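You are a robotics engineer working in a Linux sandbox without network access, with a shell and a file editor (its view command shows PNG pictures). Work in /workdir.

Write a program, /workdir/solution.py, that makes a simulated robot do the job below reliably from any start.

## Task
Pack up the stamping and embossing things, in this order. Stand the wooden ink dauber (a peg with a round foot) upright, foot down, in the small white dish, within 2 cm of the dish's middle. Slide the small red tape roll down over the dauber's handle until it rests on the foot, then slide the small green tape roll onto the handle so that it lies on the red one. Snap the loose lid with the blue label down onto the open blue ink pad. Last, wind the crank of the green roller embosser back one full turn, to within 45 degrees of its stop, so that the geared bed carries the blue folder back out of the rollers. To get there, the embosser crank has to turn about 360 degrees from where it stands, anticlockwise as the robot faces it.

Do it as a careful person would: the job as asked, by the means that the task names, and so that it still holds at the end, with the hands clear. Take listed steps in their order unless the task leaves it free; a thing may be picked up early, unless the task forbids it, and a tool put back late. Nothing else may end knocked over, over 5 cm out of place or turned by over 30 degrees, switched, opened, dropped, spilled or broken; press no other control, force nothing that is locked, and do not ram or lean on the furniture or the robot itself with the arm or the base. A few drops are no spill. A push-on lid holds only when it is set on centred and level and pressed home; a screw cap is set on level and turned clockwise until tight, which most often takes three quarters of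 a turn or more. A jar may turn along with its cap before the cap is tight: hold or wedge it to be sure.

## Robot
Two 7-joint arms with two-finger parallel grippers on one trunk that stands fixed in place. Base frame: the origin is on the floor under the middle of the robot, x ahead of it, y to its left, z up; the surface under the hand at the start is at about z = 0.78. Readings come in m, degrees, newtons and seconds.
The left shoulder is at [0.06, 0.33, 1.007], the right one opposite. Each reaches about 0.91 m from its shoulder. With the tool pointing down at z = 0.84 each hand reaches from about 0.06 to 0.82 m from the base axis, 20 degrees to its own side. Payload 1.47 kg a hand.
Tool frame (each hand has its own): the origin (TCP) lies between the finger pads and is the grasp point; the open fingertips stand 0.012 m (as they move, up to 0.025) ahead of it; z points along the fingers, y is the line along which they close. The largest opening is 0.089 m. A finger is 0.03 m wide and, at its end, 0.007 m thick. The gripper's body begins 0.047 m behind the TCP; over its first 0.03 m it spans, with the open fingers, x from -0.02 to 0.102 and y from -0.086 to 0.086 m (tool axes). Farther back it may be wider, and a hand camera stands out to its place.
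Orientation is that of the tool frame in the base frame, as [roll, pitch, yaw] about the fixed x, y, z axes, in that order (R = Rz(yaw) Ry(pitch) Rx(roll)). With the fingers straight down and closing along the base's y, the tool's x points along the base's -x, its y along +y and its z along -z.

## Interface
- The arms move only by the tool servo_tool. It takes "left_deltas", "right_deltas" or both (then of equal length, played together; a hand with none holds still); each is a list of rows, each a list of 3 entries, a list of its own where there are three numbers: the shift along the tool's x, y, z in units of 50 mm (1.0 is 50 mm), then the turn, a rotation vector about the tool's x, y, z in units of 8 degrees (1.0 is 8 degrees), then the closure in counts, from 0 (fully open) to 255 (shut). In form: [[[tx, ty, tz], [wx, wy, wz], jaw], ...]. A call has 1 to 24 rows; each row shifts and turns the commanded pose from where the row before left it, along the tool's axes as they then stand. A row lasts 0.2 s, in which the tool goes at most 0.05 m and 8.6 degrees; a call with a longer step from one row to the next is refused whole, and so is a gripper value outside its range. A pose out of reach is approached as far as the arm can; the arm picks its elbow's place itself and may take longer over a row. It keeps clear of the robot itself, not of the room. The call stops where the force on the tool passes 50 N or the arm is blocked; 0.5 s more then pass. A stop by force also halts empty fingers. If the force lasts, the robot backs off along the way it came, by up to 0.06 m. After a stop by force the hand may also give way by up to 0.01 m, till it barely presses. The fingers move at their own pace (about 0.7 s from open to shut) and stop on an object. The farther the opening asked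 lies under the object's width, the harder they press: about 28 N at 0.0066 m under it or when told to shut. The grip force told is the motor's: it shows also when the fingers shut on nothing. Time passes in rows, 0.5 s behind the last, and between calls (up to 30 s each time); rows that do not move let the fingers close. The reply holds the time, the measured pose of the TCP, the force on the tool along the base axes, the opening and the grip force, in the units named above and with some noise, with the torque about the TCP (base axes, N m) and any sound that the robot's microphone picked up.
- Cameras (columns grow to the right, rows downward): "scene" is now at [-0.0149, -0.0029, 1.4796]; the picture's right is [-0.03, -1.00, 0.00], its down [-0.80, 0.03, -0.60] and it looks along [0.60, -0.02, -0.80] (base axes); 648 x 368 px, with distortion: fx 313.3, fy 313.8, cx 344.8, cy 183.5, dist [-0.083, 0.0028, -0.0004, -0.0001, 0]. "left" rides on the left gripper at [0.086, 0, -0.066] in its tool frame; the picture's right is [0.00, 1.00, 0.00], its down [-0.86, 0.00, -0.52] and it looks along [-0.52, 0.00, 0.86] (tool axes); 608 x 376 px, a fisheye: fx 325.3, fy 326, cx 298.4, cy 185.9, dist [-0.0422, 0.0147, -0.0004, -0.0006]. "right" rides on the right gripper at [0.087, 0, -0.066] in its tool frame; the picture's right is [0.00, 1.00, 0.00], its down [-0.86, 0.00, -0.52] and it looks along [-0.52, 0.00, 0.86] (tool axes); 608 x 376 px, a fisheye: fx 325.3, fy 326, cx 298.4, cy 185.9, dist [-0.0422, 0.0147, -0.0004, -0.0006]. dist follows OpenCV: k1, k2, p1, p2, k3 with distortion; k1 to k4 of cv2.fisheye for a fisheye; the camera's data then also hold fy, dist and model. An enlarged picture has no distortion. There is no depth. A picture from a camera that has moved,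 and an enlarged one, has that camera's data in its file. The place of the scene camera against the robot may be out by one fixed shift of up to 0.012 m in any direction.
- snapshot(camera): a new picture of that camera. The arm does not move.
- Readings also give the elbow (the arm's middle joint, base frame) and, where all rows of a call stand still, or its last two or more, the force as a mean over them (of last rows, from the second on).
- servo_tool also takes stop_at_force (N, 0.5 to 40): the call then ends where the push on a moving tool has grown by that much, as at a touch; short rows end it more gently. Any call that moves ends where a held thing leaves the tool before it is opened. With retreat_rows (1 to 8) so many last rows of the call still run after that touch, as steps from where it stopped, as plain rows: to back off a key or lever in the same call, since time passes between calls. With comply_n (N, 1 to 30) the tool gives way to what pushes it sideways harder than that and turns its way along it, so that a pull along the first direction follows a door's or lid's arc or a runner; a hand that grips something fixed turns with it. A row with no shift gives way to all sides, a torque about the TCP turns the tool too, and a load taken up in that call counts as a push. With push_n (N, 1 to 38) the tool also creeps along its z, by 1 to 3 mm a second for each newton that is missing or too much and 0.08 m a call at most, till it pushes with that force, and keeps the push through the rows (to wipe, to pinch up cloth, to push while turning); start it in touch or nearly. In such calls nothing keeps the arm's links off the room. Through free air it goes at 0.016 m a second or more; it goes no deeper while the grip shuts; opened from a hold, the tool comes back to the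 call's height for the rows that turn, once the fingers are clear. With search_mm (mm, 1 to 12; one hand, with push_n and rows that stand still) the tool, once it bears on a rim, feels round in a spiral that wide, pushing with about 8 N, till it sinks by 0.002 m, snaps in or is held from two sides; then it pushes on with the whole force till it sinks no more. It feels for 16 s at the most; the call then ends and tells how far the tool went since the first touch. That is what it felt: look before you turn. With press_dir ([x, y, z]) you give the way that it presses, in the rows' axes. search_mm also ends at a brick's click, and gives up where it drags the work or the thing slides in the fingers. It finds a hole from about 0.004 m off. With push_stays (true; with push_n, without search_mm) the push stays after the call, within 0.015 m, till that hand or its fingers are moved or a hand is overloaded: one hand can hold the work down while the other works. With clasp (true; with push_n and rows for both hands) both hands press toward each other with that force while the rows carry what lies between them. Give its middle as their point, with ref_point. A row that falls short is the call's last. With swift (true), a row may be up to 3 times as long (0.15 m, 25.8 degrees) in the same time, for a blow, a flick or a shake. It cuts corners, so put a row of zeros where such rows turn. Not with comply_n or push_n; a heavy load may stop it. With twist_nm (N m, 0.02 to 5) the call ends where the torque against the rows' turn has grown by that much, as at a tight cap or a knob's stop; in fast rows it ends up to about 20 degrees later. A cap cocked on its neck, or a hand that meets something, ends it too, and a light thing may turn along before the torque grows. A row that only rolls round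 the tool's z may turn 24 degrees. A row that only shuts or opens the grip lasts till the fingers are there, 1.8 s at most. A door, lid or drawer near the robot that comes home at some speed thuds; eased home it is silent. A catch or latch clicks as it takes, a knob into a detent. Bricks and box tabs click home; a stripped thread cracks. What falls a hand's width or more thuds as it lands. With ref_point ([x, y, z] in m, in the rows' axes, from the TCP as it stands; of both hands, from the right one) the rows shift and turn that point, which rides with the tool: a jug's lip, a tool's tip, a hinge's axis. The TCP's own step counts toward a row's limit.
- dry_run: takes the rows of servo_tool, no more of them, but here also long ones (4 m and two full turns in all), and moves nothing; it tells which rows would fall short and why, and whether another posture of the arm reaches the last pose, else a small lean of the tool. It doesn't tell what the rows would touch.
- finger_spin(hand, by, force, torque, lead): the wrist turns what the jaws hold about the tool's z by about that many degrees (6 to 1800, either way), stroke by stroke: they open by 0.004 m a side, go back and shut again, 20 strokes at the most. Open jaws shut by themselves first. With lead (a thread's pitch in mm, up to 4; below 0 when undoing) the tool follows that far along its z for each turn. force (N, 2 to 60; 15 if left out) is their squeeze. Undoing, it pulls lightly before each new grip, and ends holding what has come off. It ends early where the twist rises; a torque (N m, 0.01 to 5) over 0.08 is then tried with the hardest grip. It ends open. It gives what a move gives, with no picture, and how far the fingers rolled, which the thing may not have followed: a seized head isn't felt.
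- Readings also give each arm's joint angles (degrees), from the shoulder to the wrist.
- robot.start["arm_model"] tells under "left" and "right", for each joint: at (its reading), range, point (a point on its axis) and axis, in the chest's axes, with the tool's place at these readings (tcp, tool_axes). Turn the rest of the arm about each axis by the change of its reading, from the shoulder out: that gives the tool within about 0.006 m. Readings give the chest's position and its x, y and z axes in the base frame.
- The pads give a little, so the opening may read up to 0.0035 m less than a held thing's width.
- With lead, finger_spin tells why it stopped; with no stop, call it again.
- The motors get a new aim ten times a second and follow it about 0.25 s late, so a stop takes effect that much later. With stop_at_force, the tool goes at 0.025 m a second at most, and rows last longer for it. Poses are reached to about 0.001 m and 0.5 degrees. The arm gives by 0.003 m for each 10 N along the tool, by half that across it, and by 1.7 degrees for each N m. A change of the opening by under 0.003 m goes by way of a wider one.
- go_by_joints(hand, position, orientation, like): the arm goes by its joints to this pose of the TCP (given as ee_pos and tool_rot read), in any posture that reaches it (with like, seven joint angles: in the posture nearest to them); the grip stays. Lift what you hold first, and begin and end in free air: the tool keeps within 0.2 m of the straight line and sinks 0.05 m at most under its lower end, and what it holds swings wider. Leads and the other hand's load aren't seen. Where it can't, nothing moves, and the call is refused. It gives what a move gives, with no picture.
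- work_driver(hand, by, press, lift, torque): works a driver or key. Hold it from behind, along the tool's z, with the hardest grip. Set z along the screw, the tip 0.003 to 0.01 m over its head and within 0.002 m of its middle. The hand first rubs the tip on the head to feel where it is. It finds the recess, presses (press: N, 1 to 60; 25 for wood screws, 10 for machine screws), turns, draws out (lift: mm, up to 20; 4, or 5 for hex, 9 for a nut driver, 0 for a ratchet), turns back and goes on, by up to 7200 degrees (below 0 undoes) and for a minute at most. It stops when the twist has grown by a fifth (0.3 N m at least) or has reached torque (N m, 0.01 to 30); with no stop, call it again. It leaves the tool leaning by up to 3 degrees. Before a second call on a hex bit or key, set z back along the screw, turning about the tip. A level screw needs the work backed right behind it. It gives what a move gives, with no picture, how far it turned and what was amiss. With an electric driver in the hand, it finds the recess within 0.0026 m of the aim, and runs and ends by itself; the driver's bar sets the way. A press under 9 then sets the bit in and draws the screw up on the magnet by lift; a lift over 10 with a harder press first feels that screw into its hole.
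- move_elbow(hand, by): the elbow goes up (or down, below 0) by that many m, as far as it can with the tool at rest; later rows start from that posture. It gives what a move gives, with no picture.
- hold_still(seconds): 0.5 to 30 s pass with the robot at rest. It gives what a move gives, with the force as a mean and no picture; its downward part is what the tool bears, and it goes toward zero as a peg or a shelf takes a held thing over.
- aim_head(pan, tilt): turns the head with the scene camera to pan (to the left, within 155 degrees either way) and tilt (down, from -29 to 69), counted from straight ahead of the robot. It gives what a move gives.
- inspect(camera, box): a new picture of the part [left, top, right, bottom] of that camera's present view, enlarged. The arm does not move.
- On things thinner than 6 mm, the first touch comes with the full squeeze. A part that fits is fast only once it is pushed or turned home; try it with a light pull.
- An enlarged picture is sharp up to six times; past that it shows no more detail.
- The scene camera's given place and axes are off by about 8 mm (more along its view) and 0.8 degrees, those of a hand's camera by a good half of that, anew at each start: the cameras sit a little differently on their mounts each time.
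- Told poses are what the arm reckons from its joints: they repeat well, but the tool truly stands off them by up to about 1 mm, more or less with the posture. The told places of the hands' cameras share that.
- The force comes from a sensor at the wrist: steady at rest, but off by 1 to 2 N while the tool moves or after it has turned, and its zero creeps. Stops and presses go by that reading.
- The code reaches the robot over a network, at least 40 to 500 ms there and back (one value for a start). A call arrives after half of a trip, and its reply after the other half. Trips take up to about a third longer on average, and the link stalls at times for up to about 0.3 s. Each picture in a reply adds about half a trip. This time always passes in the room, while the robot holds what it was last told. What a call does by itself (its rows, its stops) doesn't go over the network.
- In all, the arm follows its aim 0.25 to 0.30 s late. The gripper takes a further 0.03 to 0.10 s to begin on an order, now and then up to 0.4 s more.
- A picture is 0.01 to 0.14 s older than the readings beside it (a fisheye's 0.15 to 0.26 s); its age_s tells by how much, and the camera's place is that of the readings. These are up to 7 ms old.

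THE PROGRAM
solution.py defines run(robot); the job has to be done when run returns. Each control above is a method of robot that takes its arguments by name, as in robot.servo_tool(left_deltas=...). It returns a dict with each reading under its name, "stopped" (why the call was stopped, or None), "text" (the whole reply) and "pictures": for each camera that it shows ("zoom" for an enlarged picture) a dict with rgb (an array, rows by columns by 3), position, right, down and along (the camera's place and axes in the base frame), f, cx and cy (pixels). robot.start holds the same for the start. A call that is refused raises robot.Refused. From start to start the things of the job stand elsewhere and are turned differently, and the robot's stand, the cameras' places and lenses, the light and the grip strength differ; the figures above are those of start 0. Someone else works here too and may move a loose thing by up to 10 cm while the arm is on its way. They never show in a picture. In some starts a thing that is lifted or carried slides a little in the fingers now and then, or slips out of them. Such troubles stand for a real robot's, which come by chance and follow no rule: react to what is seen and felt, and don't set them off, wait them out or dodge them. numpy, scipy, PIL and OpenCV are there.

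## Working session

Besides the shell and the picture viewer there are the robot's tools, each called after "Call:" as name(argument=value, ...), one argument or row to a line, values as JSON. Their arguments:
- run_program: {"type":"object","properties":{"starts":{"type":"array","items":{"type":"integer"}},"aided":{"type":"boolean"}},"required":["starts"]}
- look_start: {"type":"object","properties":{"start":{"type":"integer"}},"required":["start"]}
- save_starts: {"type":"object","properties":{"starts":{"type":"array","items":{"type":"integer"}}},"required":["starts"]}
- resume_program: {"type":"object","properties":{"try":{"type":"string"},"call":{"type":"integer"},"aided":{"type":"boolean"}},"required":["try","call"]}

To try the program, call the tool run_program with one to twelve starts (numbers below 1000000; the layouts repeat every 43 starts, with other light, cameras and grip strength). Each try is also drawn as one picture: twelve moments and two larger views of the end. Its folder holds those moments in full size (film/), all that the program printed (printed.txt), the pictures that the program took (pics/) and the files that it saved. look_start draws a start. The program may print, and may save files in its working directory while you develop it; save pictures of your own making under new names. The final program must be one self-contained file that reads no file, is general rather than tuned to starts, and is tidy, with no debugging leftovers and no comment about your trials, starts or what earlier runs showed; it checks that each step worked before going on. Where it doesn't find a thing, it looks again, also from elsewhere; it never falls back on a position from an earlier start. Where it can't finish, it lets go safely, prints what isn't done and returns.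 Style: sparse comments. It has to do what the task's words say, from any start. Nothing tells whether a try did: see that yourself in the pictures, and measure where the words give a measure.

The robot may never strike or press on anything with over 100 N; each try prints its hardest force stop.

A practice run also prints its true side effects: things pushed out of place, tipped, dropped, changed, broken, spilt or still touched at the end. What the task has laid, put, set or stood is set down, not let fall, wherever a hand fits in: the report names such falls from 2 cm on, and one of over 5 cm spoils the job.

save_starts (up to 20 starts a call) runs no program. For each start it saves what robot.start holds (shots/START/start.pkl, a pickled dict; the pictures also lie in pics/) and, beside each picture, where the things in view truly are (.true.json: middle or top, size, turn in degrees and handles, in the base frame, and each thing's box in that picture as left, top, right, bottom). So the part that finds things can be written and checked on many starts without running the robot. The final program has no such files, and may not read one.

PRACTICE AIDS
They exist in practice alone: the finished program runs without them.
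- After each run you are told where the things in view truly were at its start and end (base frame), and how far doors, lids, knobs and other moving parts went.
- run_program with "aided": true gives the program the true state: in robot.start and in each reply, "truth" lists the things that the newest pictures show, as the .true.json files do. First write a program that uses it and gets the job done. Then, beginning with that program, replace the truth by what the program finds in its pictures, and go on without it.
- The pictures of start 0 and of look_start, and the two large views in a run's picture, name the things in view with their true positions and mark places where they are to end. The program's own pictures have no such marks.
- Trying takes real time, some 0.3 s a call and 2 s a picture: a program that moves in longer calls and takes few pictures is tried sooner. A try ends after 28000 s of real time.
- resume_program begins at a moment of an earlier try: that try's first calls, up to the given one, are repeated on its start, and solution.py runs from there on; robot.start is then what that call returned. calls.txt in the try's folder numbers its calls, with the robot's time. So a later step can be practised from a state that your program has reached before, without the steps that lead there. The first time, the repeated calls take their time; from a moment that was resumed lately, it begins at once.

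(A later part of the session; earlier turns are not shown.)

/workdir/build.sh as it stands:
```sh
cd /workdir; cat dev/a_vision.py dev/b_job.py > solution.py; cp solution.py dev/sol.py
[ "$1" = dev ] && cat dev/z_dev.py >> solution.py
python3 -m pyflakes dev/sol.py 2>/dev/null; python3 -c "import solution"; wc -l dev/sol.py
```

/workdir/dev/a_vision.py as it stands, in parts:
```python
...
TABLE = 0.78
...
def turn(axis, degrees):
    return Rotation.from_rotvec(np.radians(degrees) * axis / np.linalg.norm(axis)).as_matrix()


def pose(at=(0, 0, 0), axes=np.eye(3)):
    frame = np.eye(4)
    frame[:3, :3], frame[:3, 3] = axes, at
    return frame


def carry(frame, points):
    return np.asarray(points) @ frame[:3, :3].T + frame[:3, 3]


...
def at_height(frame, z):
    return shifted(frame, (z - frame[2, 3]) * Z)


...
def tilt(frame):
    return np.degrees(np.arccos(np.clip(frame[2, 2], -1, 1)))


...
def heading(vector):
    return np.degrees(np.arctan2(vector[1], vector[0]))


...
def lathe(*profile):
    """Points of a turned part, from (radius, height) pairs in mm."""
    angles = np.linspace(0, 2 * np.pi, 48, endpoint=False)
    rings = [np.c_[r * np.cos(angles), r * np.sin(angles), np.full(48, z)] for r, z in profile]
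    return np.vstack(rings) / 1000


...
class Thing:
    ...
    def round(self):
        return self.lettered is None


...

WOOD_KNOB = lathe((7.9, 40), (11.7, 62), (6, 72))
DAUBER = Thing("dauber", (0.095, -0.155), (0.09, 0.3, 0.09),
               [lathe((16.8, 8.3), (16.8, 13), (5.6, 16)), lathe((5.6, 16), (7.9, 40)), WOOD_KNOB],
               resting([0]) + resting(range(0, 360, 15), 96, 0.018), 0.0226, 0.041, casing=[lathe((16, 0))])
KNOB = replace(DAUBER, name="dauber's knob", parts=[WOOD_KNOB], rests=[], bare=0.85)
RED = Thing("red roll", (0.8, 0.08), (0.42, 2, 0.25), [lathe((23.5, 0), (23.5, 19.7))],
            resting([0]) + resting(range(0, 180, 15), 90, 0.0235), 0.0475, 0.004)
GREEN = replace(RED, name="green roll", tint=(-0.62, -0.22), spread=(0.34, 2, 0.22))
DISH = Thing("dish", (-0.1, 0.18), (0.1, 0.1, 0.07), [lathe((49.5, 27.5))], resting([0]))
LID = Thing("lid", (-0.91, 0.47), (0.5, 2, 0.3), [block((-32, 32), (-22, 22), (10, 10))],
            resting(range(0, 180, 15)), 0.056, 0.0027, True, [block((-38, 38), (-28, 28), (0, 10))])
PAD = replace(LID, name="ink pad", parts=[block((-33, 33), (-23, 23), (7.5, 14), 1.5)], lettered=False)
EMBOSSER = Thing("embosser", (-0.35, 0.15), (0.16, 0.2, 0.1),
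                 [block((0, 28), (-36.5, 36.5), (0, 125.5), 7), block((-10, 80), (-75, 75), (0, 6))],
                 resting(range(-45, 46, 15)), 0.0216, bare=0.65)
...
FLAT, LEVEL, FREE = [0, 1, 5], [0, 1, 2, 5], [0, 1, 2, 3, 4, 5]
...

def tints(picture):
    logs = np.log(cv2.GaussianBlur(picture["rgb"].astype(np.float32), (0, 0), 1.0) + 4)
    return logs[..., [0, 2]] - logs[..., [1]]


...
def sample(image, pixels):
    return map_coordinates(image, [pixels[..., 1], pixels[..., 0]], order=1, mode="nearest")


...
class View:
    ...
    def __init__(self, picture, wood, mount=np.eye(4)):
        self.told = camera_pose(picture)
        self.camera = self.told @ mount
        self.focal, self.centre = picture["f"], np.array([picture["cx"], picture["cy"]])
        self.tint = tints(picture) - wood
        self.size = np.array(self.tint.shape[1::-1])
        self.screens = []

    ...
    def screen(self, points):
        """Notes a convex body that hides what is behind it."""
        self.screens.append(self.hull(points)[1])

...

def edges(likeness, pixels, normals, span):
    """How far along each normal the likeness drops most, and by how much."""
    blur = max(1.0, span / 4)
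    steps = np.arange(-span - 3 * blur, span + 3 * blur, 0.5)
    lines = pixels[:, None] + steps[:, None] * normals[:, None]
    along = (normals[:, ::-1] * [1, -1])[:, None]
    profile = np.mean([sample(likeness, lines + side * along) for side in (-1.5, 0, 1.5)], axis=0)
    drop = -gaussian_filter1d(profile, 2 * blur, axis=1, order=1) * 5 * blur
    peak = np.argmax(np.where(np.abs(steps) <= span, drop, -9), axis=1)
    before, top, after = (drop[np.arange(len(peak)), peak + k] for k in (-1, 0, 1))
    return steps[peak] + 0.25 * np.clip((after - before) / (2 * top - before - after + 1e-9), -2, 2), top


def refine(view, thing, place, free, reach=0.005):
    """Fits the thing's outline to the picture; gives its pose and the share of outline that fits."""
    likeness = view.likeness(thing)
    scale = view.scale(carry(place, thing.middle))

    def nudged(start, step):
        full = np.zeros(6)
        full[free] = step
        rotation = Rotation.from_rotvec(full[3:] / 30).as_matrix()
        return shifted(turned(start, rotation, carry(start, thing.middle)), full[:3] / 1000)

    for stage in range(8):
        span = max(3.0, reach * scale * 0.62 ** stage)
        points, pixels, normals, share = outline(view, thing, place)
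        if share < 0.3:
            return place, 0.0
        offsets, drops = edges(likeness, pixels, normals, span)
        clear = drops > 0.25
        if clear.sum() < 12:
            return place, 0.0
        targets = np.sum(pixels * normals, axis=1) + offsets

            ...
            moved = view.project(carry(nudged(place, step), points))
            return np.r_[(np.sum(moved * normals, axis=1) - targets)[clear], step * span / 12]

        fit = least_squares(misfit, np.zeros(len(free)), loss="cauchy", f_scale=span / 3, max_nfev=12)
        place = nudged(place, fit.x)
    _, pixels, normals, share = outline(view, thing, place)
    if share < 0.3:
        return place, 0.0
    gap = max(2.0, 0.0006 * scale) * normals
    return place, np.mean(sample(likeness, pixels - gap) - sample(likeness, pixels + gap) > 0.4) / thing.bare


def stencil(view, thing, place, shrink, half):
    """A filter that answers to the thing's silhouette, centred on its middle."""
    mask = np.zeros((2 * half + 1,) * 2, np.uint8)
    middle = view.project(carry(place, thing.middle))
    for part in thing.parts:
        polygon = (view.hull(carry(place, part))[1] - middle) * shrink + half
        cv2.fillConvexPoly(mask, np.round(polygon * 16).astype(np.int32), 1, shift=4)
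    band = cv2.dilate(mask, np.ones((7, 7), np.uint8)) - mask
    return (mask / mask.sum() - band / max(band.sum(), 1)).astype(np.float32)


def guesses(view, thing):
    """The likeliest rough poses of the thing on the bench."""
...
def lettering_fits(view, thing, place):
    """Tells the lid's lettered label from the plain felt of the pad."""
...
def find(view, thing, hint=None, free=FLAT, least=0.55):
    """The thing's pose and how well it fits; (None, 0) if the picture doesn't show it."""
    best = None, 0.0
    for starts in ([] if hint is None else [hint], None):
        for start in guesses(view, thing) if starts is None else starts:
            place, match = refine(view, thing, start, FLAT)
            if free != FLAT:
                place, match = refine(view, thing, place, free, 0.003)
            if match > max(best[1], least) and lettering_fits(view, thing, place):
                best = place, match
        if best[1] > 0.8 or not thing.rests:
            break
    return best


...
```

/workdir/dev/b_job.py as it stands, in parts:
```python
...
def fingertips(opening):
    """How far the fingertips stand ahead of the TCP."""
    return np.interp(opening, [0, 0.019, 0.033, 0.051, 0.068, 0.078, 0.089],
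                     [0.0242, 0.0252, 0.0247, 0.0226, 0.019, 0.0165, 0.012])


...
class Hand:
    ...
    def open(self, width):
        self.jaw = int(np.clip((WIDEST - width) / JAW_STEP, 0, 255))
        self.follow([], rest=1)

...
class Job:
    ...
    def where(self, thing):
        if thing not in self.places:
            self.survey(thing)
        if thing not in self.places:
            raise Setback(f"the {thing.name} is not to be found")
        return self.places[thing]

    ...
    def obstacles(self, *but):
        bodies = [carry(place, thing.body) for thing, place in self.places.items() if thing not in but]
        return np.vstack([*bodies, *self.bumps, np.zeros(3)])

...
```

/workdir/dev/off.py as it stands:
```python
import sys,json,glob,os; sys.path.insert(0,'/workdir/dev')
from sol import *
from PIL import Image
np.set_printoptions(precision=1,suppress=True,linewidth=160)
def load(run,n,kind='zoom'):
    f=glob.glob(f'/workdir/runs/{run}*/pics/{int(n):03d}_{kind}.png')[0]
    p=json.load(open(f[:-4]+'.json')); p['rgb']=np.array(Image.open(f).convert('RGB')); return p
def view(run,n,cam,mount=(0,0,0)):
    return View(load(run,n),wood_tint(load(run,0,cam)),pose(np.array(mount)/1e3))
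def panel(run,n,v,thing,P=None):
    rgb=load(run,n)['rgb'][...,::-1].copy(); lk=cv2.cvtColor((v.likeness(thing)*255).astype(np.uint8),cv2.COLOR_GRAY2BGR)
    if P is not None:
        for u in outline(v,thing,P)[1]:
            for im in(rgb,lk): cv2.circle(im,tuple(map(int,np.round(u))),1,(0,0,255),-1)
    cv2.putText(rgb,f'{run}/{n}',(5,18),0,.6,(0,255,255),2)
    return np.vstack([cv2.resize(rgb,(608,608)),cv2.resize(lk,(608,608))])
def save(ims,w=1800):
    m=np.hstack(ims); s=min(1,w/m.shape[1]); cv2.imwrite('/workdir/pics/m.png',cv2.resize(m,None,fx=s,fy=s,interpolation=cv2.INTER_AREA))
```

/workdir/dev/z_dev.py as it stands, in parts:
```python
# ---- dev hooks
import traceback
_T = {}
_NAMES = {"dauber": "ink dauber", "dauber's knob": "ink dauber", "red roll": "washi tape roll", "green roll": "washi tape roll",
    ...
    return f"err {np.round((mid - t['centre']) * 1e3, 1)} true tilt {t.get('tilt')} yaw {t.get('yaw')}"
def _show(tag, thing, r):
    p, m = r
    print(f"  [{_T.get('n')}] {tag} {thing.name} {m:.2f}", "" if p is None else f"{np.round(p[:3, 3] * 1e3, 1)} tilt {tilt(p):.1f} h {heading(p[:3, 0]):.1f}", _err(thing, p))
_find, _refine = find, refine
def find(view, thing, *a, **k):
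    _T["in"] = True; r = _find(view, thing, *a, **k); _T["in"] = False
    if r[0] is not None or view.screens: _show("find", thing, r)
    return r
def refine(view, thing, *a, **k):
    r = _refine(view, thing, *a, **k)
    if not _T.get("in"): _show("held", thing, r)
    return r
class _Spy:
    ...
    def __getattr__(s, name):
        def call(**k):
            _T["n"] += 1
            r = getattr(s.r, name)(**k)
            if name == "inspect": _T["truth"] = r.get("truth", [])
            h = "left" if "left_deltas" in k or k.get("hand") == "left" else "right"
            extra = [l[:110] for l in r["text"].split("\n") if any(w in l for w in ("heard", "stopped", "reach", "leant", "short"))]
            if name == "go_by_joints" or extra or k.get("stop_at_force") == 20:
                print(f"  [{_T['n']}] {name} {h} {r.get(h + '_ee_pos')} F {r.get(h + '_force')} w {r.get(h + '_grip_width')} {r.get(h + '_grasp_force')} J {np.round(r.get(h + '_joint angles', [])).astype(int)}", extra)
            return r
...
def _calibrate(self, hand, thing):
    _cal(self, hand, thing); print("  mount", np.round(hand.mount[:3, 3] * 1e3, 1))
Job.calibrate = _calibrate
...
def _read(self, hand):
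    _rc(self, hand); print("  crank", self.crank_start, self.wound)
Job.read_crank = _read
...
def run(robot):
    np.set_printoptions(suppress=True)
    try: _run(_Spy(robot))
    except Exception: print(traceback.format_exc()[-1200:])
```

View /workdir/pics/m.png

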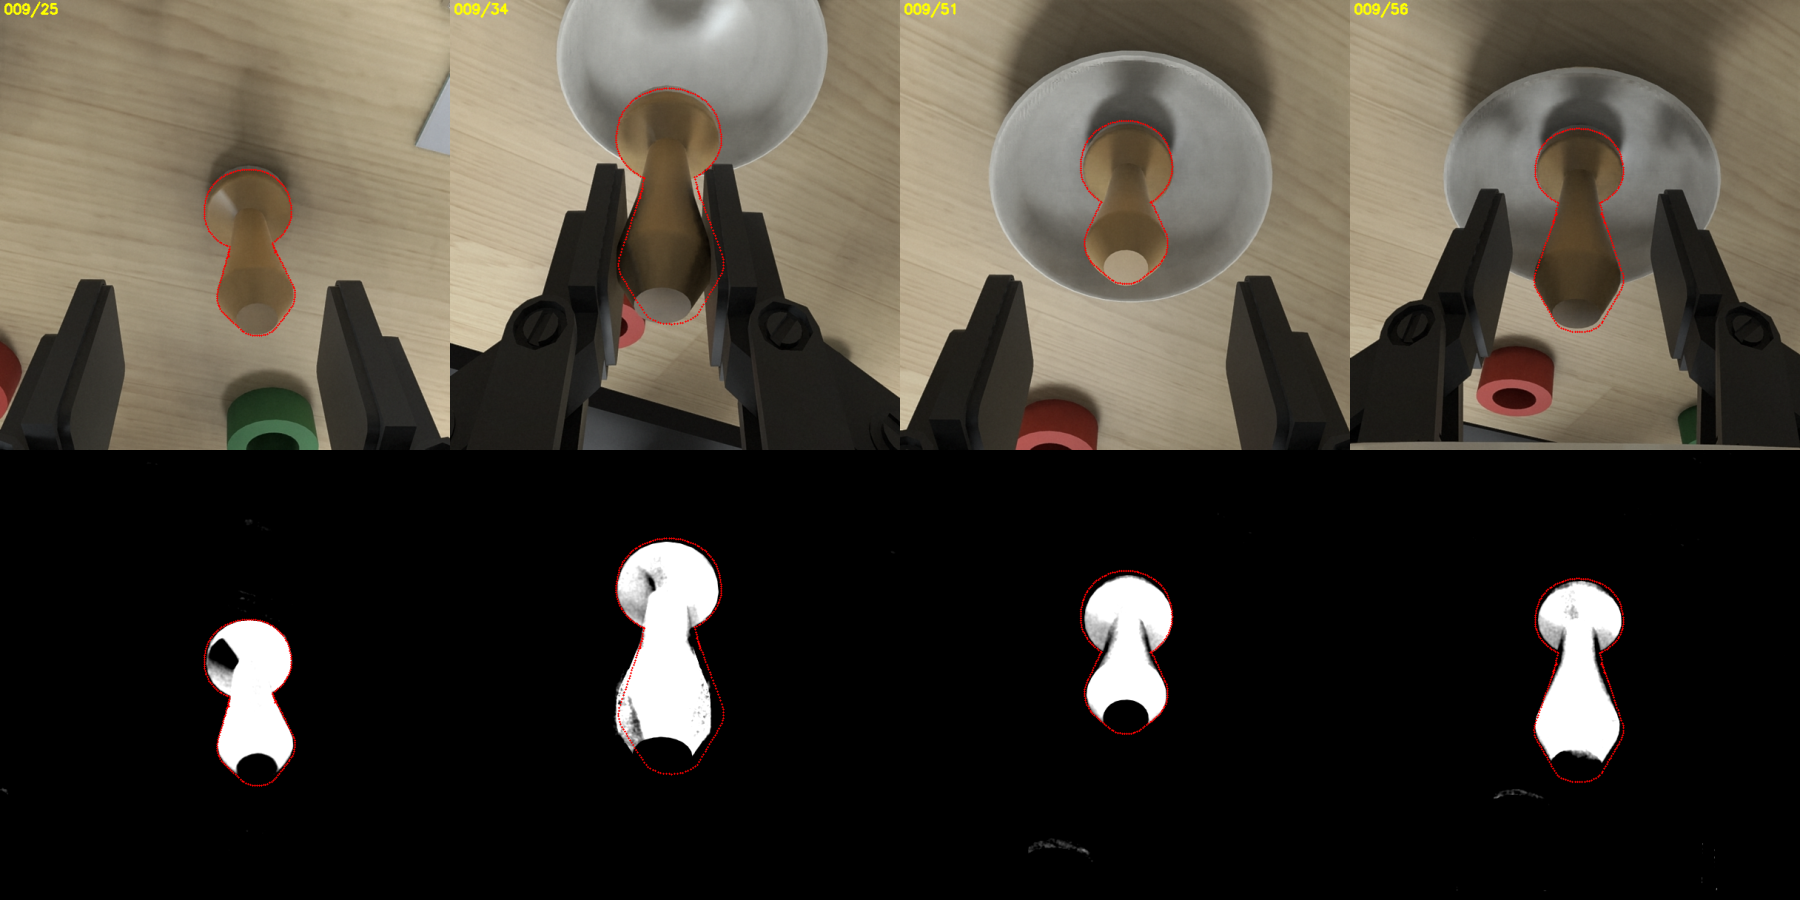

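```bash
cd /workdir; python3 - <<'E'
s=open('dev/a_vision.py').read()
s=s.replace('''def tints(picture):
    logs = np.log(cv2.GaussianBlur(picture["rgb"].astype(np.float32), (0, 0), 1.0) + 4)
    return logs[..., [0, 2]] - logs[..., [1]]
''','''def smoothed(picture):
    return cv2.GaussianBlur(picture["rgb"].astype(np.float32), (0, 0), 1.0)


def tints(picture):
    logs = np.log(smoothed(picture) + 4)
    return logs[..., [0, 2]] - logs[..., [1]]
''')
s=s.replace('''        self.tint = tints(picture) - wood
''','''        self.colours, self.tint = list(np.moveaxis(smoothed(picture), 2, 0) / 40), tints(picture) - wood
''')
a=s.index('def edges('); b=s.index('def refine(')
s=s[:a]+'''def edges(layers, pixels, normals, span):
    """How far along each normal the layers change most from inside to outside, and by how much."""
    blur = max(1.0, span / 4)
    steps = np.arange(-span - 3 * blur, span + 3 * blur, 0.5)
    lines = pixels[:, None] + steps[:, None] * normals[:, None]
    along = (normals[:, ::-1] * [1, -1])[:, None]
    profiles = np.array([np.mean([sample(layer, lines + side * along) for side in (-1.5, 0, 1.5)], axis=0)
                         for layer in layers])
    contrast = profiles[..., steps < -span].mean(axis=2) - profiles[..., steps > span].mean(axis=2)
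    contrast = contrast / (np.linalg.norm(contrast, axis=0) + 1e-9) if len(layers) > 1 else np.ones_like(contrast)
    drop = -gaussian_filter1d(np.sum(profiles * contrast[..., None], axis=0), 2 * blur, axis=1, order=1) * 5 * blur
    peak = np.argmax(np.where(np.abs(steps) <= span, drop, -9), axis=1)
    before, top, after = (drop[np.arange(len(peak)), peak + k] for k in (-1, 0, 1))
    return steps[peak] + 0.25 * np.clip((after - before) / (2 * top - before - after + 1e-9), -2, 2), top


'''+s[b:]
s=s.replace('''    for stage in range(8):
        span = max(3.0, reach * scale * 0.62 ** stage)
        points,''','''    coarse = [([likeness], max(reach * 0.6 ** stage, 0.0015)) for stage in range(5)]
    for layers, distance in coarse + [(view.colours, distance) for distance in (0.002, 0.0015, 0.001, 0.001)]:
        span = max(2.5, distance * scale)
        points,''')
s=s.replace("edges(likeness, pixels, normals, span)\n        clear","edges(layers, pixels, normals, span)\n        clear")
s=s.replace("gap = max(2.0, 0.0006 * scale) * normals","gap = max(2.0, 0.0015 * scale) * normals")
open('dev/a_vision.py','w').write(s)
E
sh build.sh dev; cat >> dev/off.py <<'E'
def fingers(v,run,cam,w):
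    cam0=pose([.0865,0,-.066],np.array([[0,1,0],[-.855,0,-.5185],[-.5185,0,.855]]).T)
    tool=v.told@np.linalg.inv(cam0); half,tip=w/2,fingertips(w)
    for side in (-1, 1):
        v.screen(carry(tool, [(x, side * (half + y), tip + z) for x in (-0.016, 0.016) for y, z in ((-0.001, 0.001), (0.009, 0.001), (-0.001, -0.045), (0.028, -0.045))]))
E
cat > dev/t3.py <<'E'
from off import *
o=[]
for n,w,P in((25,.0486,(.5,-.23,.78)),(30,.0486,(.5,-.23,.78)),(34,.0224,(.5264,-.0782,.826)),(37,.0224,(.5095,-.1052,.8265)),(41,.0224,(.518,-.108,.828)),(51,.0486,(.543,-.0778,.784)),(56,.0486,(.543,-.0778,.784)),(61,.0224,(.5094,-.0943,.831))):
    v=view('009',n,'right',(-.4,2.4,2.3)); fingers(v,'009','right',w)
    Q,m=refine(v,DAUBER,pose(P),FREE); print(n,(carry(Q,(0,0,.036))-P-.036*Z)*1e3,round(tilt(Q),1),round(m,2))
    Q2,m=refine(v,KNOB,pose(P),FLAT); print('     knob',(Q2[:3,3]-P)*1e3,round(m,2))
    if n in(25,34,37,51): o.append(panel('009',n,v,DAUBER,Q))
save(o)
for n in(14,17,19,22):
    v=view('009',n,'right',(-.4,2.4,2.3)); fingers(v,'009','right',.0735); Q,m=refine(v,RED,pose((.37,-.12,.78)),FREE); print(Q[:3,3]*1e3,round(tilt(Q),1),m)
E
cd dev; python3 t3.py
```

```text
855 dev/sol.py
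25 [-0.7 -0.3 -1.6] 0.7 0.84
     knob [0.4 0.3 0. ] 0.72
30 [-0.7  0.2 -1.5] 0.7 0.84
     knob [0.9 0.7 0. ] 0.82
34 [-2.4 -0.1 -1.8] 1.5 0.84
     knob [-0.5  1.6  0. ] 0.52
37 [ 5.3  2.8 -2.7] 1.3 0.84
     knob [8.7 5.9 0. ] 0.48
41 [ 3.1  1.3 -1.3] 1.5 0.84
     knob [4.4 2.9 0. ] 0.5
51 [-1.3 -1.  -1.3] 0.8 0.86
     knob [-0.7 -0.4  0. ] 0.73
56 [-1.6 -0.6 -2.1] 0.8 0.83
     knob [0.9 0.9 0. ] 0.78
61 [ 2.  -0.5 -1.3] 0.3 0.83
     knob [3.8 0.3 0. ] 0.48
[ 370.3 -120.1  780.5] 0.7 1.0
[ 370.  -119.9  780.6] 0.6 1.0
[ 370.2 -120.1  780.5] 0.6 1.0
[ 370.1 -120.4  780.2] 0.7 1.0
```

View /workdir/pics/m.png

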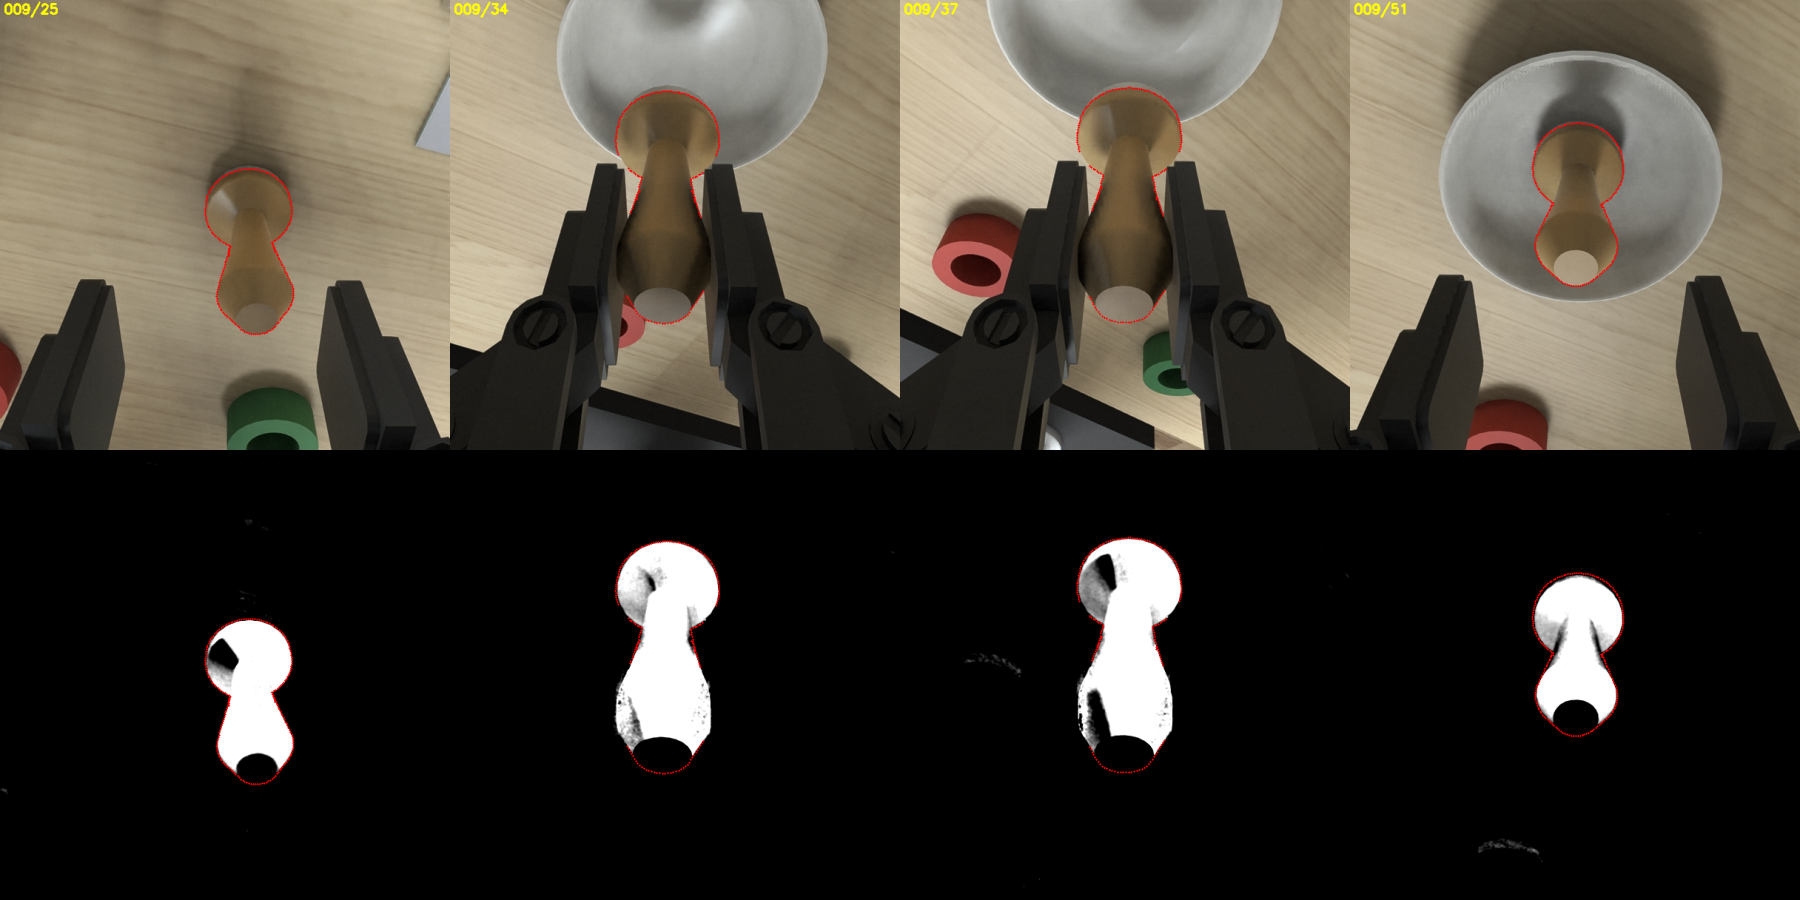

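```bash
cd /workdir; python3 - <<'E'
s=open('dev/a_vision.py').read()
s=s.replace("WOOD_KNOB = lathe((7.9, 40), (11.7, 62), (6, 72))","WOOD_KNOB = lathe((7.8, 40), (11.55, 62), (5.9, 72))")
s=s.replace("[lathe((16.8, 8.3), (16.8, 13), (5.6, 16)), lathe((5.6, 16), (7.9, 40)), WOOD_KNOB]","[lathe((16.6, 8.3), (16.6, 13), (5.5, 16)), lathe((5.5, 16), (7.8, 40)), WOOD_KNOB]")
s=s.replace("0.0226, 0.041, casing=[lathe((16, 0))])","0.0226, 0.041,\n               casing=[lathe((16, 0))], bare=0.85)")
s=s.replace("rests=[], bare=0.85)","rests=[], bare=0.75)")
open('dev/a_vision.py','w').write(s)
s=open('dev/z_dev.py').read()
s=s.replace('''def _show(tag, thing, r):
    p, m = r
''','''def _show(tag, thing, r, view, a):
    p, m = r
    import pickle
    _T.setdefault("log", []).append(dict(n=_T["n"], tag=tag, thing=thing.name, args=a, result=r, screens=view.screens, told=view.told, camera=view.camera, cam=_T.get("cam"), truth=_T.get("truth")))
    pickle.dump(_T["log"], open("fits.pkl", "wb"))
''')
s=s.replace('_show("find", thing, r)','_show("find", thing, r, view, a)').replace('_show("held", thing, r)','_show("held", thing, r, view, a)')
s=s.replace('''_T["truth"] = r.get("truth", [])''','''_T["truth"], _T["cam"] = r.get("truth", []), k["camera"]''')
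s=s.replace("extra = [l[:110] for","extra = [l.split(': ')[-1][:45] for")
s=s.replace('''    except Exception: print(traceback.format_exc()[-1200:])''','''    except Exception: print(traceback.format_exc()[-1200:])''')
s=s.replace('''import traceback
''','''import traceback, builtins
_L = open("dev.txt", "w")
def _dev(*a): builtins.print(*a, file=_L, flush=True)
def print(*a): builtins.print(*a); _dev(*a)
''')
s=s.replace('''    print(f"  [{_T.get('n')}]''','''    _dev(f"  [{_T.get('n')}]''').replace('''                print(f"  [{_T['n']}]''','''                _dev(f"  [{_T['n']}]''').replace('print("  mount"','_dev("  mount"').replace('print("  crank"','_dev("  crank"')
s=s.replace('''_L = open("dev.txt", "w")
def _dev(*a): builtins.print(*a, file=_L, flush=True)''','''def _dev(*a):
    with open("dev.txt", "a") as f: builtins.print(*a, file=f)''')
open('dev/z_dev.py','w').write(s)
E
sh build.sh dev
```

```text
856 dev/sol.py
```

Call:
run_program(
  starts=[0],
  aided=true,
)

```text
start 0: the program ran to its end; ended at 80 s after 59 calls; force stops 0; side effects: dauber tipped; picture: runs/010_start0/film.png
truly, at the start (base frame, m): ink dauber middle [0.5, -0.23, 0.816], turned -90.0 degrees; bead dish top [0.54, -0.08, 0.784], turned -90.0 degrees; washi tape roll middle [0.37, -0.12, 0.79], turned -90.0 degrees; washi tape roll middle [0.37, -0.28, 0.79], turned -90.0 degrees; ink pad middle [0.42, 0.05, 0.787], turned -90.0 degrees; embosser crank middle [0.883, 0.13, 0.835], turned to 360.2 degrees (shut 0.0, open 1080.0); filming light switch middle [0.5, 0.081, 1.257], slid to -0.0 (shut 0.0, open 0.01); ink pad lid middle [0.42, 0.18, 0.785], turned -90.0 degrees; sorting dish middle [0.54, -0.08, 0.794], turned -90.0 degrees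; scrap tray middle [0.575, 0.18, 0.792], turned -90.0 degrees; card offcut middle [0.575, 0.144, 0.784], turned -95.0 degrees; card offcut middle [0.575, 0.168, 0.784], turned -91.0 degrees; card offcut middle [0.575, 0.192, 0.784], turned -87.0 degrees; card offcut middle [0.575, 0.216, 0.784], turned -83.0 degrees
truly, at the end (base frame, m): ink dauber middle [0.659, -0.175, 0.794], turned 8.0 degrees; bead dish top [0.54, -0.08, 0.784], turned -90.0 degrees; washi tape roll middle [0.37, -0.12, 0.79], turned -90.0 degrees; washi tape roll middle [0.37, -0.28, 0.79], turned -90.0 degrees; ink pad middle [0.42, 0.05, 0.787], turned -90.0 degrees; embosser crank middle [0.883, 0.13, 0.835], turned to 360.2 degrees (shut 0.0, open 1080.0); wax pick middle [0.637, -0.437, 0.79], turned 99.0 degrees; ink pad lid middle [0.42, 0.18, 0.785], turned -90.0 degrees
truly, parts that move: embosser crank turns from 0 (shut) to 1080 (open) degrees: 360.2 at the start, 360.2 to 360.2 on the way, 360.2 at the end; filming light switch slides from 0 (shut) to 10 (open) mm: -0 at the start, -0 to -0 on the way, -0 at the end; ribbon bow turns from -9 (shut) to 60 (open) degrees: -4.5 at the start, -4.5 to -4.5 on the way, -4.5 at the end; ribbon bow turns from -4 (shut) to 60 (open) degrees: 0 at the start, 0 to 0 on the way, 0 at the end; card front turns from 0 (shut) to 172 (open) degrees: -0 at the start, -0 to -0 on the way, -0 at the end; punch lever turns from 0 (shut) to 16 (open) degrees: -0 at the start, -0 to -0 on the way, -0 at the end; ribbon bow turns from -9 (shut) to 60 (open) degrees: -4.5 at the start, -4.5 to -4.5 on the way, -4.5 at the end
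Trying again: the dauber is not upright.
Trying again: the dauber is not upright.
Trying again: the dauber is not upright.
Trying again: the dauber is not upright.
Trying again: the dauber is not upright.
Trying again: the dauber is not upright.
Trying again: the dauber is not upright.
Not done: the dauber in the dish; the red roll on the dauber; the green roll on the red one; the lid on the ink pad; the crank wound back.
```

```bash
cd /workdir; cut -c1-170 runs/010_start0/dev.txt | head -30; cut -c1-150 runs/010_start0/calls.txt | sed -n 10,32p
```

```text
  [2] go_by_joints right [0.2603, -0.5202, 0.9001] F [-0.8, -1.0, 0.5] w 0.0888 0.1 J [-42 -35  -1 160  -1  56 -42] []
  [5] go_by_joints left [0.26, 0.5198, 0.9004] F [1.1, -1.0, -0.4] w 0.0888 0.0 J [-42 -35  -1 160  -1  56 -42] []
  [8] find dauber 1.09 [ 499.2 -213.4  798. ] tilt 96.0 h 159.5 err [ 32.7   4.  -21.8] true tilt 0 yaw -90.0
  [8] find dish 0.81 [556.4 -66.2 780. ] tilt 0.0 h -3.4 
  [8] find red roll 1.00 [ 380.5 -107.4  780. ] tilt 0.0 h 0.9 err [10.5 12.6 -0.1] true tilt 0 yaw -90.0
  [8] find green roll 1.00 [ 379.5 -268.2  780. ] tilt 0.0 h 34.0 err [ 9.5 11.8 -0.2] true tilt 0 yaw -90.0
  [8] find lid 1.00 [433.6 198.4 780. ] tilt 0.0 h 89.8 err [13.6 18.4  0. ] true tilt 0 yaw -90.0
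  [8] find ink pad 1.00 [432.7  65.4 780. ] tilt 0.0 h 89.8 err [12.7 15.4  0. ] true tilt 0 yaw -90.0
  [8] find embosser 1.36 [942.3 152.6 780. ] tilt 0.0 h -1.3 
  [11] find red roll 1.00 [ 373.1 -118.1  781.3] tilt 0.6 h 24.0 err [3.  1.9 1.1] true tilt 0 yaw -90.0
  [13] find red roll 1.00 [ 370.1 -116.8  781.3] tilt 0.6 h 24.7 err [0.1 3.3 1.1] true tilt 0 yaw -90.0
  [15] find red roll 1.00 [ 373.1 -118.5  781.3] tilt 0.6 h 32.0 err [3.  1.5 1.1] true tilt 0 yaw -90.0
  [17] find red roll 1.00 [ 372.9 -122.2  781. ] tilt 0.6 h 34.3 err [ 2.8 -2.1  0.8] true tilt 0 yaw -90.0
  mount [-0.4  2.4  2.8]
  [20] find dauber 1.05 [ 531.  -203.1  800.6] tilt 98.0 h 134.5 err [-15.9 -14.2   1.6] true tilt 96 yaw 43.0
  [22] find dauber 0.00  
  [23] find dauber 0.94 [ 654.8 -139.4  794.2] tilt 93.4 h 76.2 err [-1.5 -0.3 -1.9] true tilt 96 yaw 8.0
  [25] find dauber 0.64 [ 656.1 -139.3  797.6] tilt 96.0 h 31.5 err [-0.2 -0.  -0.2] true tilt 96 yaw 8.0
Trying again: the dauber is not upright.
  [30] find dauber 0.68 [ 656.7 -138.7  798.5] tilt 96.4 h 137.9 err [0.2 0.6 0.5] true tilt 96 yaw 8.0
Trying again: the dauber is not upright.
  [35] find dauber 0.67 [ 656.3 -138.9  798.2] tilt 96.2 h 120.4 err [-0.   0.4  0.3] true tilt 96 yaw 8.0
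Trying again: the dauber is not upright.
  [40] find dauber 0.66 [ 656.2 -139.   798. ] tilt 96.1 h 27.2 err [-0.1  0.3  0.2] true tilt 96 yaw 8.0
Trying again: the dauber is not upright.
  [45] find dauber 0.64 [ 656.2 -138.9  798.1] tilt 96.2 h 20.8 err [-0.1  0.4  0.2] true tilt 96 yaw 8.0
Trying again: the dauber is not upright.
  [50] find dauber 0.71 [ 656.3 -138.9  798.1] tilt 96.2 h 36.9 err [-0.1  0.4  0.2] true tilt 96 yaw 8.0
Trying again: the dauber is not upright.
  [55] find dauber 0.68 [ 656.3 -139.   798.1] tilt 96.2 h 17.8 err [-0.1  0.4  0.2] true tilt 96 yaw 8.0
10 21.6 s servo_tool
11 21.7 s inspect
12 24.9 s servo_tool
13 25.1 s inspect
14 28.3 s servo_tool
15 28.4 s inspect
16 31.6 s servo_tool
17 31.7 s inspect
18 33.2 s servo_tool
19 35.7 s servo_tool
20 35.8 s inspect
21 38.4 s servo_tool
22 38.5 s inspect
23 38.9 s inspect
24 41.3 s servo_tool
25 41.4 s inspect
26 43.0 s servo_tool
27 44.2 s servo_tool
28 45.1 s servo_tool
29 46.4 s servo_tool
30 46.5 s inspect
31 48.2 s servo_tool
32 49.5 s servo_tool
```

View /workdir/runs/010_start0/film.png

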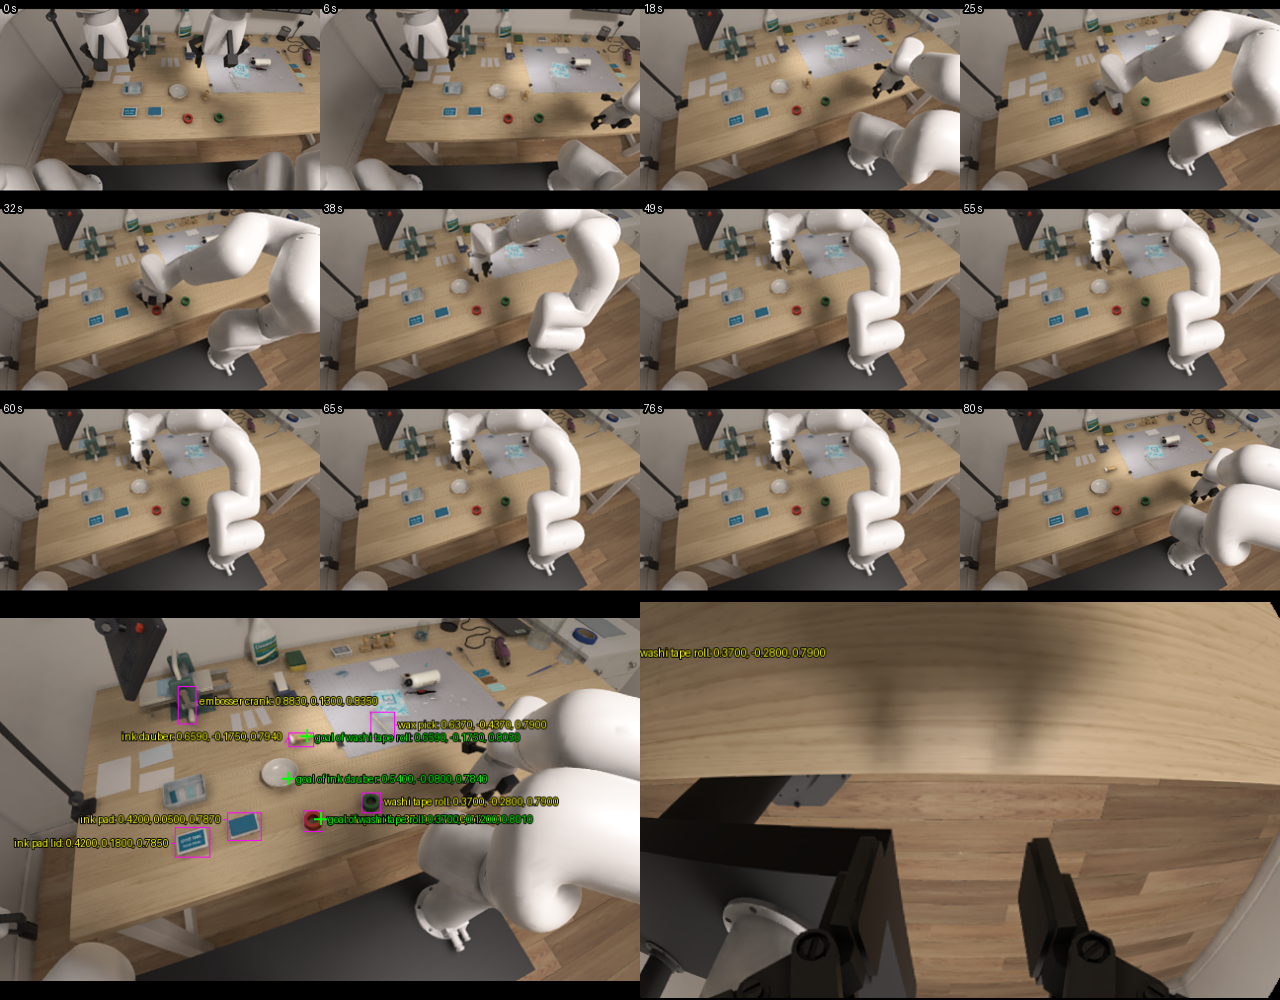

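```bash
cd /workdir; python3 - <<'E'
s=open('dev/a_vision.py').read()
a=s.index('    gap = max(2.0, 0.0015 * scale)'); b=s.index('def stencil(')
s=s[:a]+'''    gap = max(2.0, 0.0015 * scale) * normals
    tinted = sample(likeness, pixels - gap) - sample(likeness, pixels + gap) > 0.4
    sharp = np.abs(edges(view.colours, pixels, normals, span)[0]) < 0.6 * span
    return place, np.mean(tinted & sharp) / thing.bare


'''+s[b:]
s=s.replace('''            if match > max(best[1], least) and lettering_fits(view, thing, place):
                best = place, match
        if best[1] > 0.8 or not thing.rests:
            break
''','''            if match > max(best[1], least) and lettering_fits(view, thing, place):
                best = place, match
        if not thing.rests or best[1] > 0.8 and tilt(best[0]) < 10:
            break
''')
open('dev/a_vision.py','w').write(s)
s=open('dev/b_job.py').read()
s=s.replace('''        bodies = [carry(place, thing.body) for thing, place in self.places.items() if thing not in but]
''','''        """Points of the known things; one that seems to lie on its side may yet stand."""
        bodies = []
        for thing, place in self.places.items():
            if thing not in but:
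                upright = at_height(pose(carry(place, thing.middle), turn(Z, heading(place[:3, 0]))), TABLE)
                bodies += [carry(place, thing.body), carry(upright if tilt(place) > 25 else place, thing.body)]
''')
open('dev/b_job.py','w').write(s)
E
sh build.sh dev; cat > dev/t3.py <<'E'
from off import *
v=view('010',10,'scene')
for th in (DAUBER,DISH,RED,GREEN,LID,PAD,EMBOSSER):
    print(th.name)
    for g in guesses(v,th):
        P,m=refine(v,th,g,FLAT); print('   ',P[:3,3]*1e3,round(tilt(P)),round(m,2),lettering_fits(v,th,P))
save([panel('010',10,v,t,find(v,t)[0]) for t in(DAUBER,DISH,EMBOSSER)])
E
cd dev; python3 t3.py
```

```text
863 dev/sol.py
dauber
    [ 513.6 -219.3  780. ] 0 1.06 True
    [ 499.2 -213.4  798. ] 96 0.98 True
    [ 164.6 -114.6  798. ] 96 0.0 True
    [202.   -6.8 780. ] 0 0.0 True
dish
    [556.4 -66.2 780. ] 0 0.6 True
    [804.2 -12.5 780. ] 0 0.33 True
    [804.4 -48.  780. ] 0 0.32 True
    [803.4 -58.1 780. ] 0 0.34 True
    [ 358.1 -629.2  780. ] 0 0.12 True
red roll
    [ 380.5 -107.4  780. ] 0 0.97 True
    [ 386.9 -107.4  803.5] 90 0.64 True
green roll
    [ 379.5 -268.2  780. ] 0 0.94 True
    [ 380.  -268.4  803.5] 90 0.55 True
lid
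    [430.9  66.7 780. ] 0 0.51 False
    [433.6 198.4 780. ] 0 1.0 True
    [440.3  77.2 780. ] 0 0.43 True
    [433.5 208.  780. ] 0 0.0 True
ink pad
    [432.7  65.4 780. ] 0 1.0 True
    [434.6 198.  780. ] 0 0.67 False
    [442.3  55.2 780. ] 0 0.41 False
    [436.5 190.7 780. ] 0 0.0 False
embosser
    [942.3 152.6 780. ] 0 0.99 True
    [942.3 152.6 780. ] 0 0.99 True
```

View /workdir/pics/m.png

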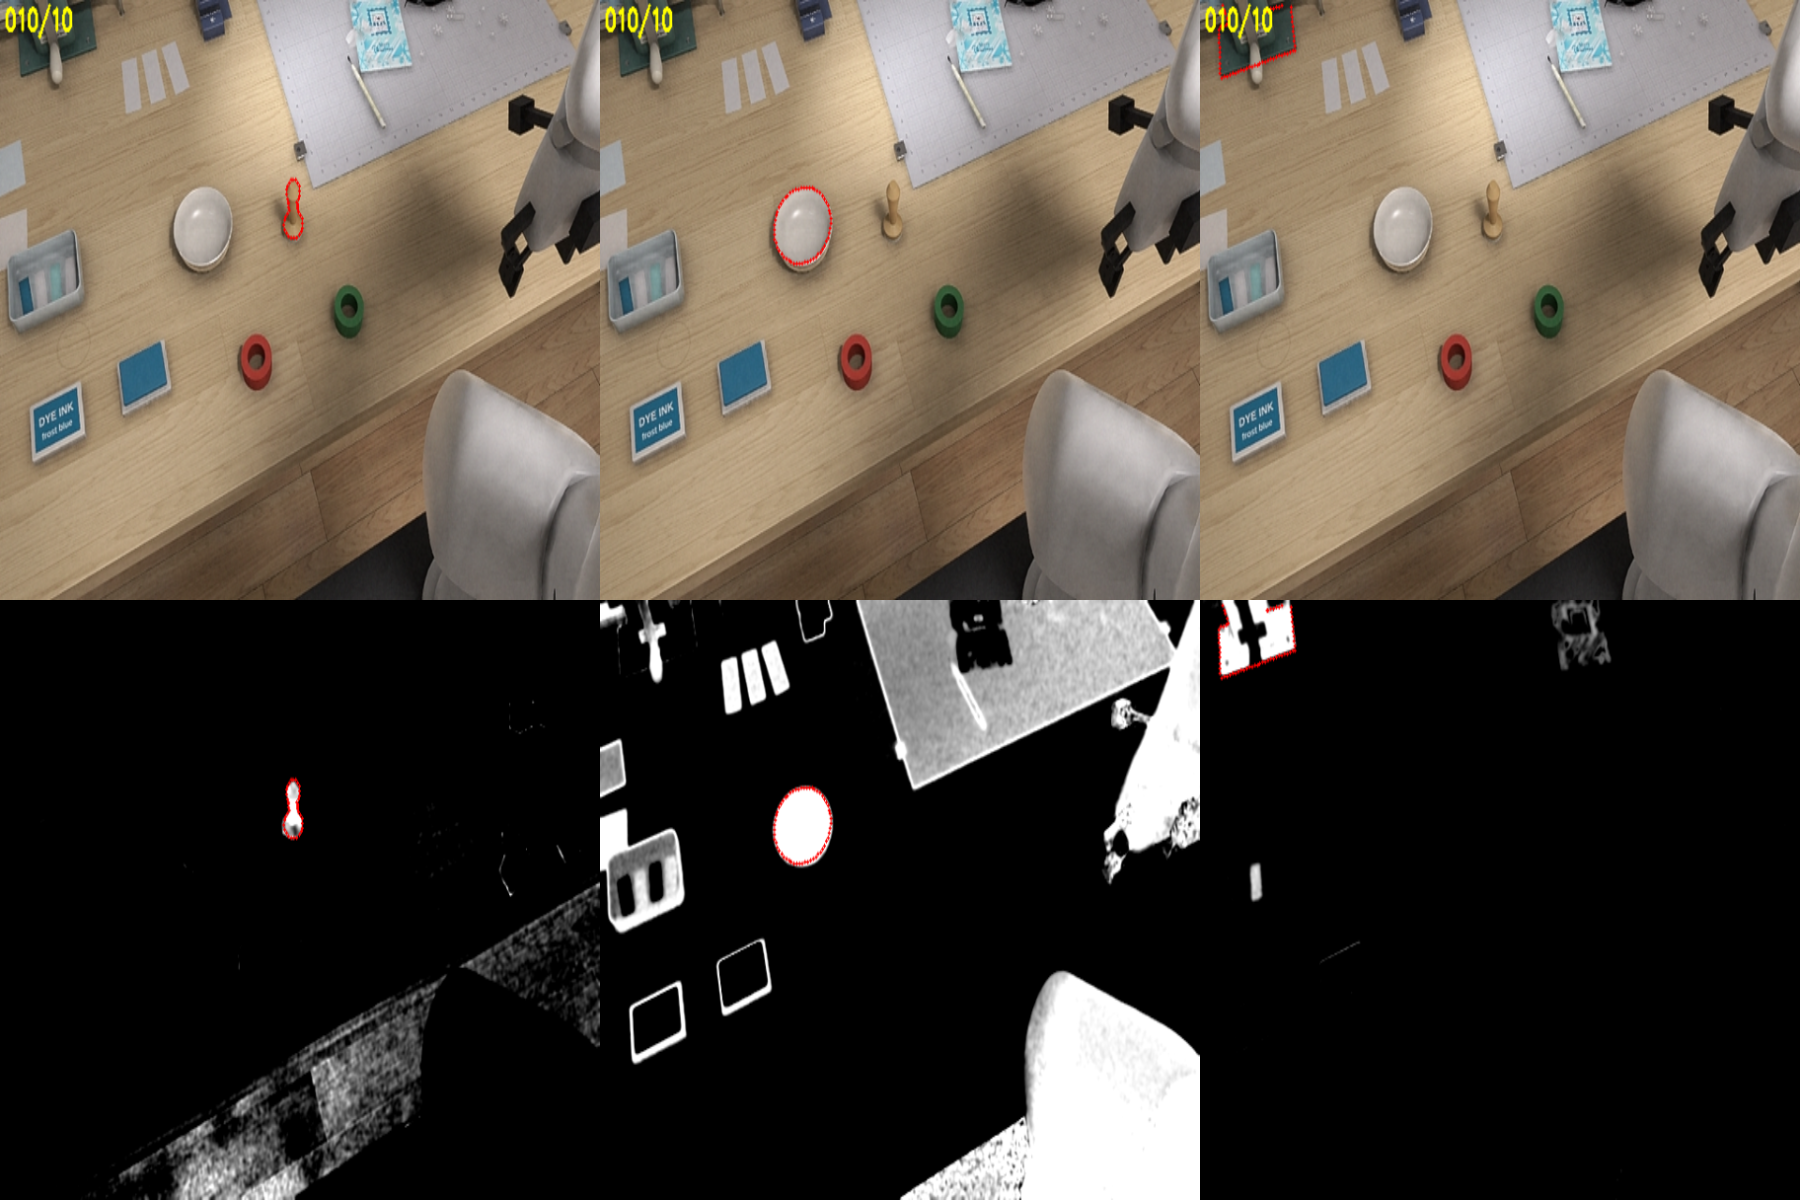

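```bash
cd /workdir/dev; cat > t3.py <<'E'
from off import *
v=view('010',10,'scene'); w=view('009',35,'right',(-.4,2.4,2.3)); u=view('009',51,'right',(-.4,2.4,2.3))
for prof in ([],[(47,20)],[(46,18),(39,9)],[(46,17),(39,8)],[(47,16),(39,6)],[(45,19),(39,10)]):
    th=replace(DISH,parts=[lathe((49.5,27.5),*prof)])
    print(prof,[(P[:2,3]*1e3,round(m,2)) for P,m in (find(x,th,least=.2) for x in(v,u))])
E
python3 t3.py
```

```text
[] [(array([556.4, -66.2]), np.float64(0.6)), (array([539.6, -81.2]), np.float64(0.86))]
[(47, 20)] [(array([556.3, -66.2]), np.float64(0.77)), (array([539.6, -81.2]), np.float64(0.86))]
[(46, 18), (39, 9)] [(array([556.6, -66.3]), np.float64(0.77)), (array([539.6, -81.2]), np.float64(0.86))]
[(46, 17), (39, 8)] [(array([556.9, -66.5]), np.float64(0.81)), (array([539.6, -81.2]), np.float64(0.86))]
[(47, 16), (39, 6)] [(array([557.3, -66.5]), np.float64(0.91)), (array([539.6, -81.2]), np.float64(0.86))]
[(45, 19), (39, 10)] [(array([556.3, -66.2]), np.float64(0.72)), (array([539.6, -81.2]), np.float64(0.86))]
```

```bash
cd /workdir; sed -i 's/\[lathe((49.5, 27.5))\], resting(\[0\]))/[lathe((49.5, 27.5), (47, 16), (39, 6))], resting([0]),\n             bare=0.9)/' dev/a_vision.py; sh build.sh dev
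```

```text
864 dev/sol.py
```

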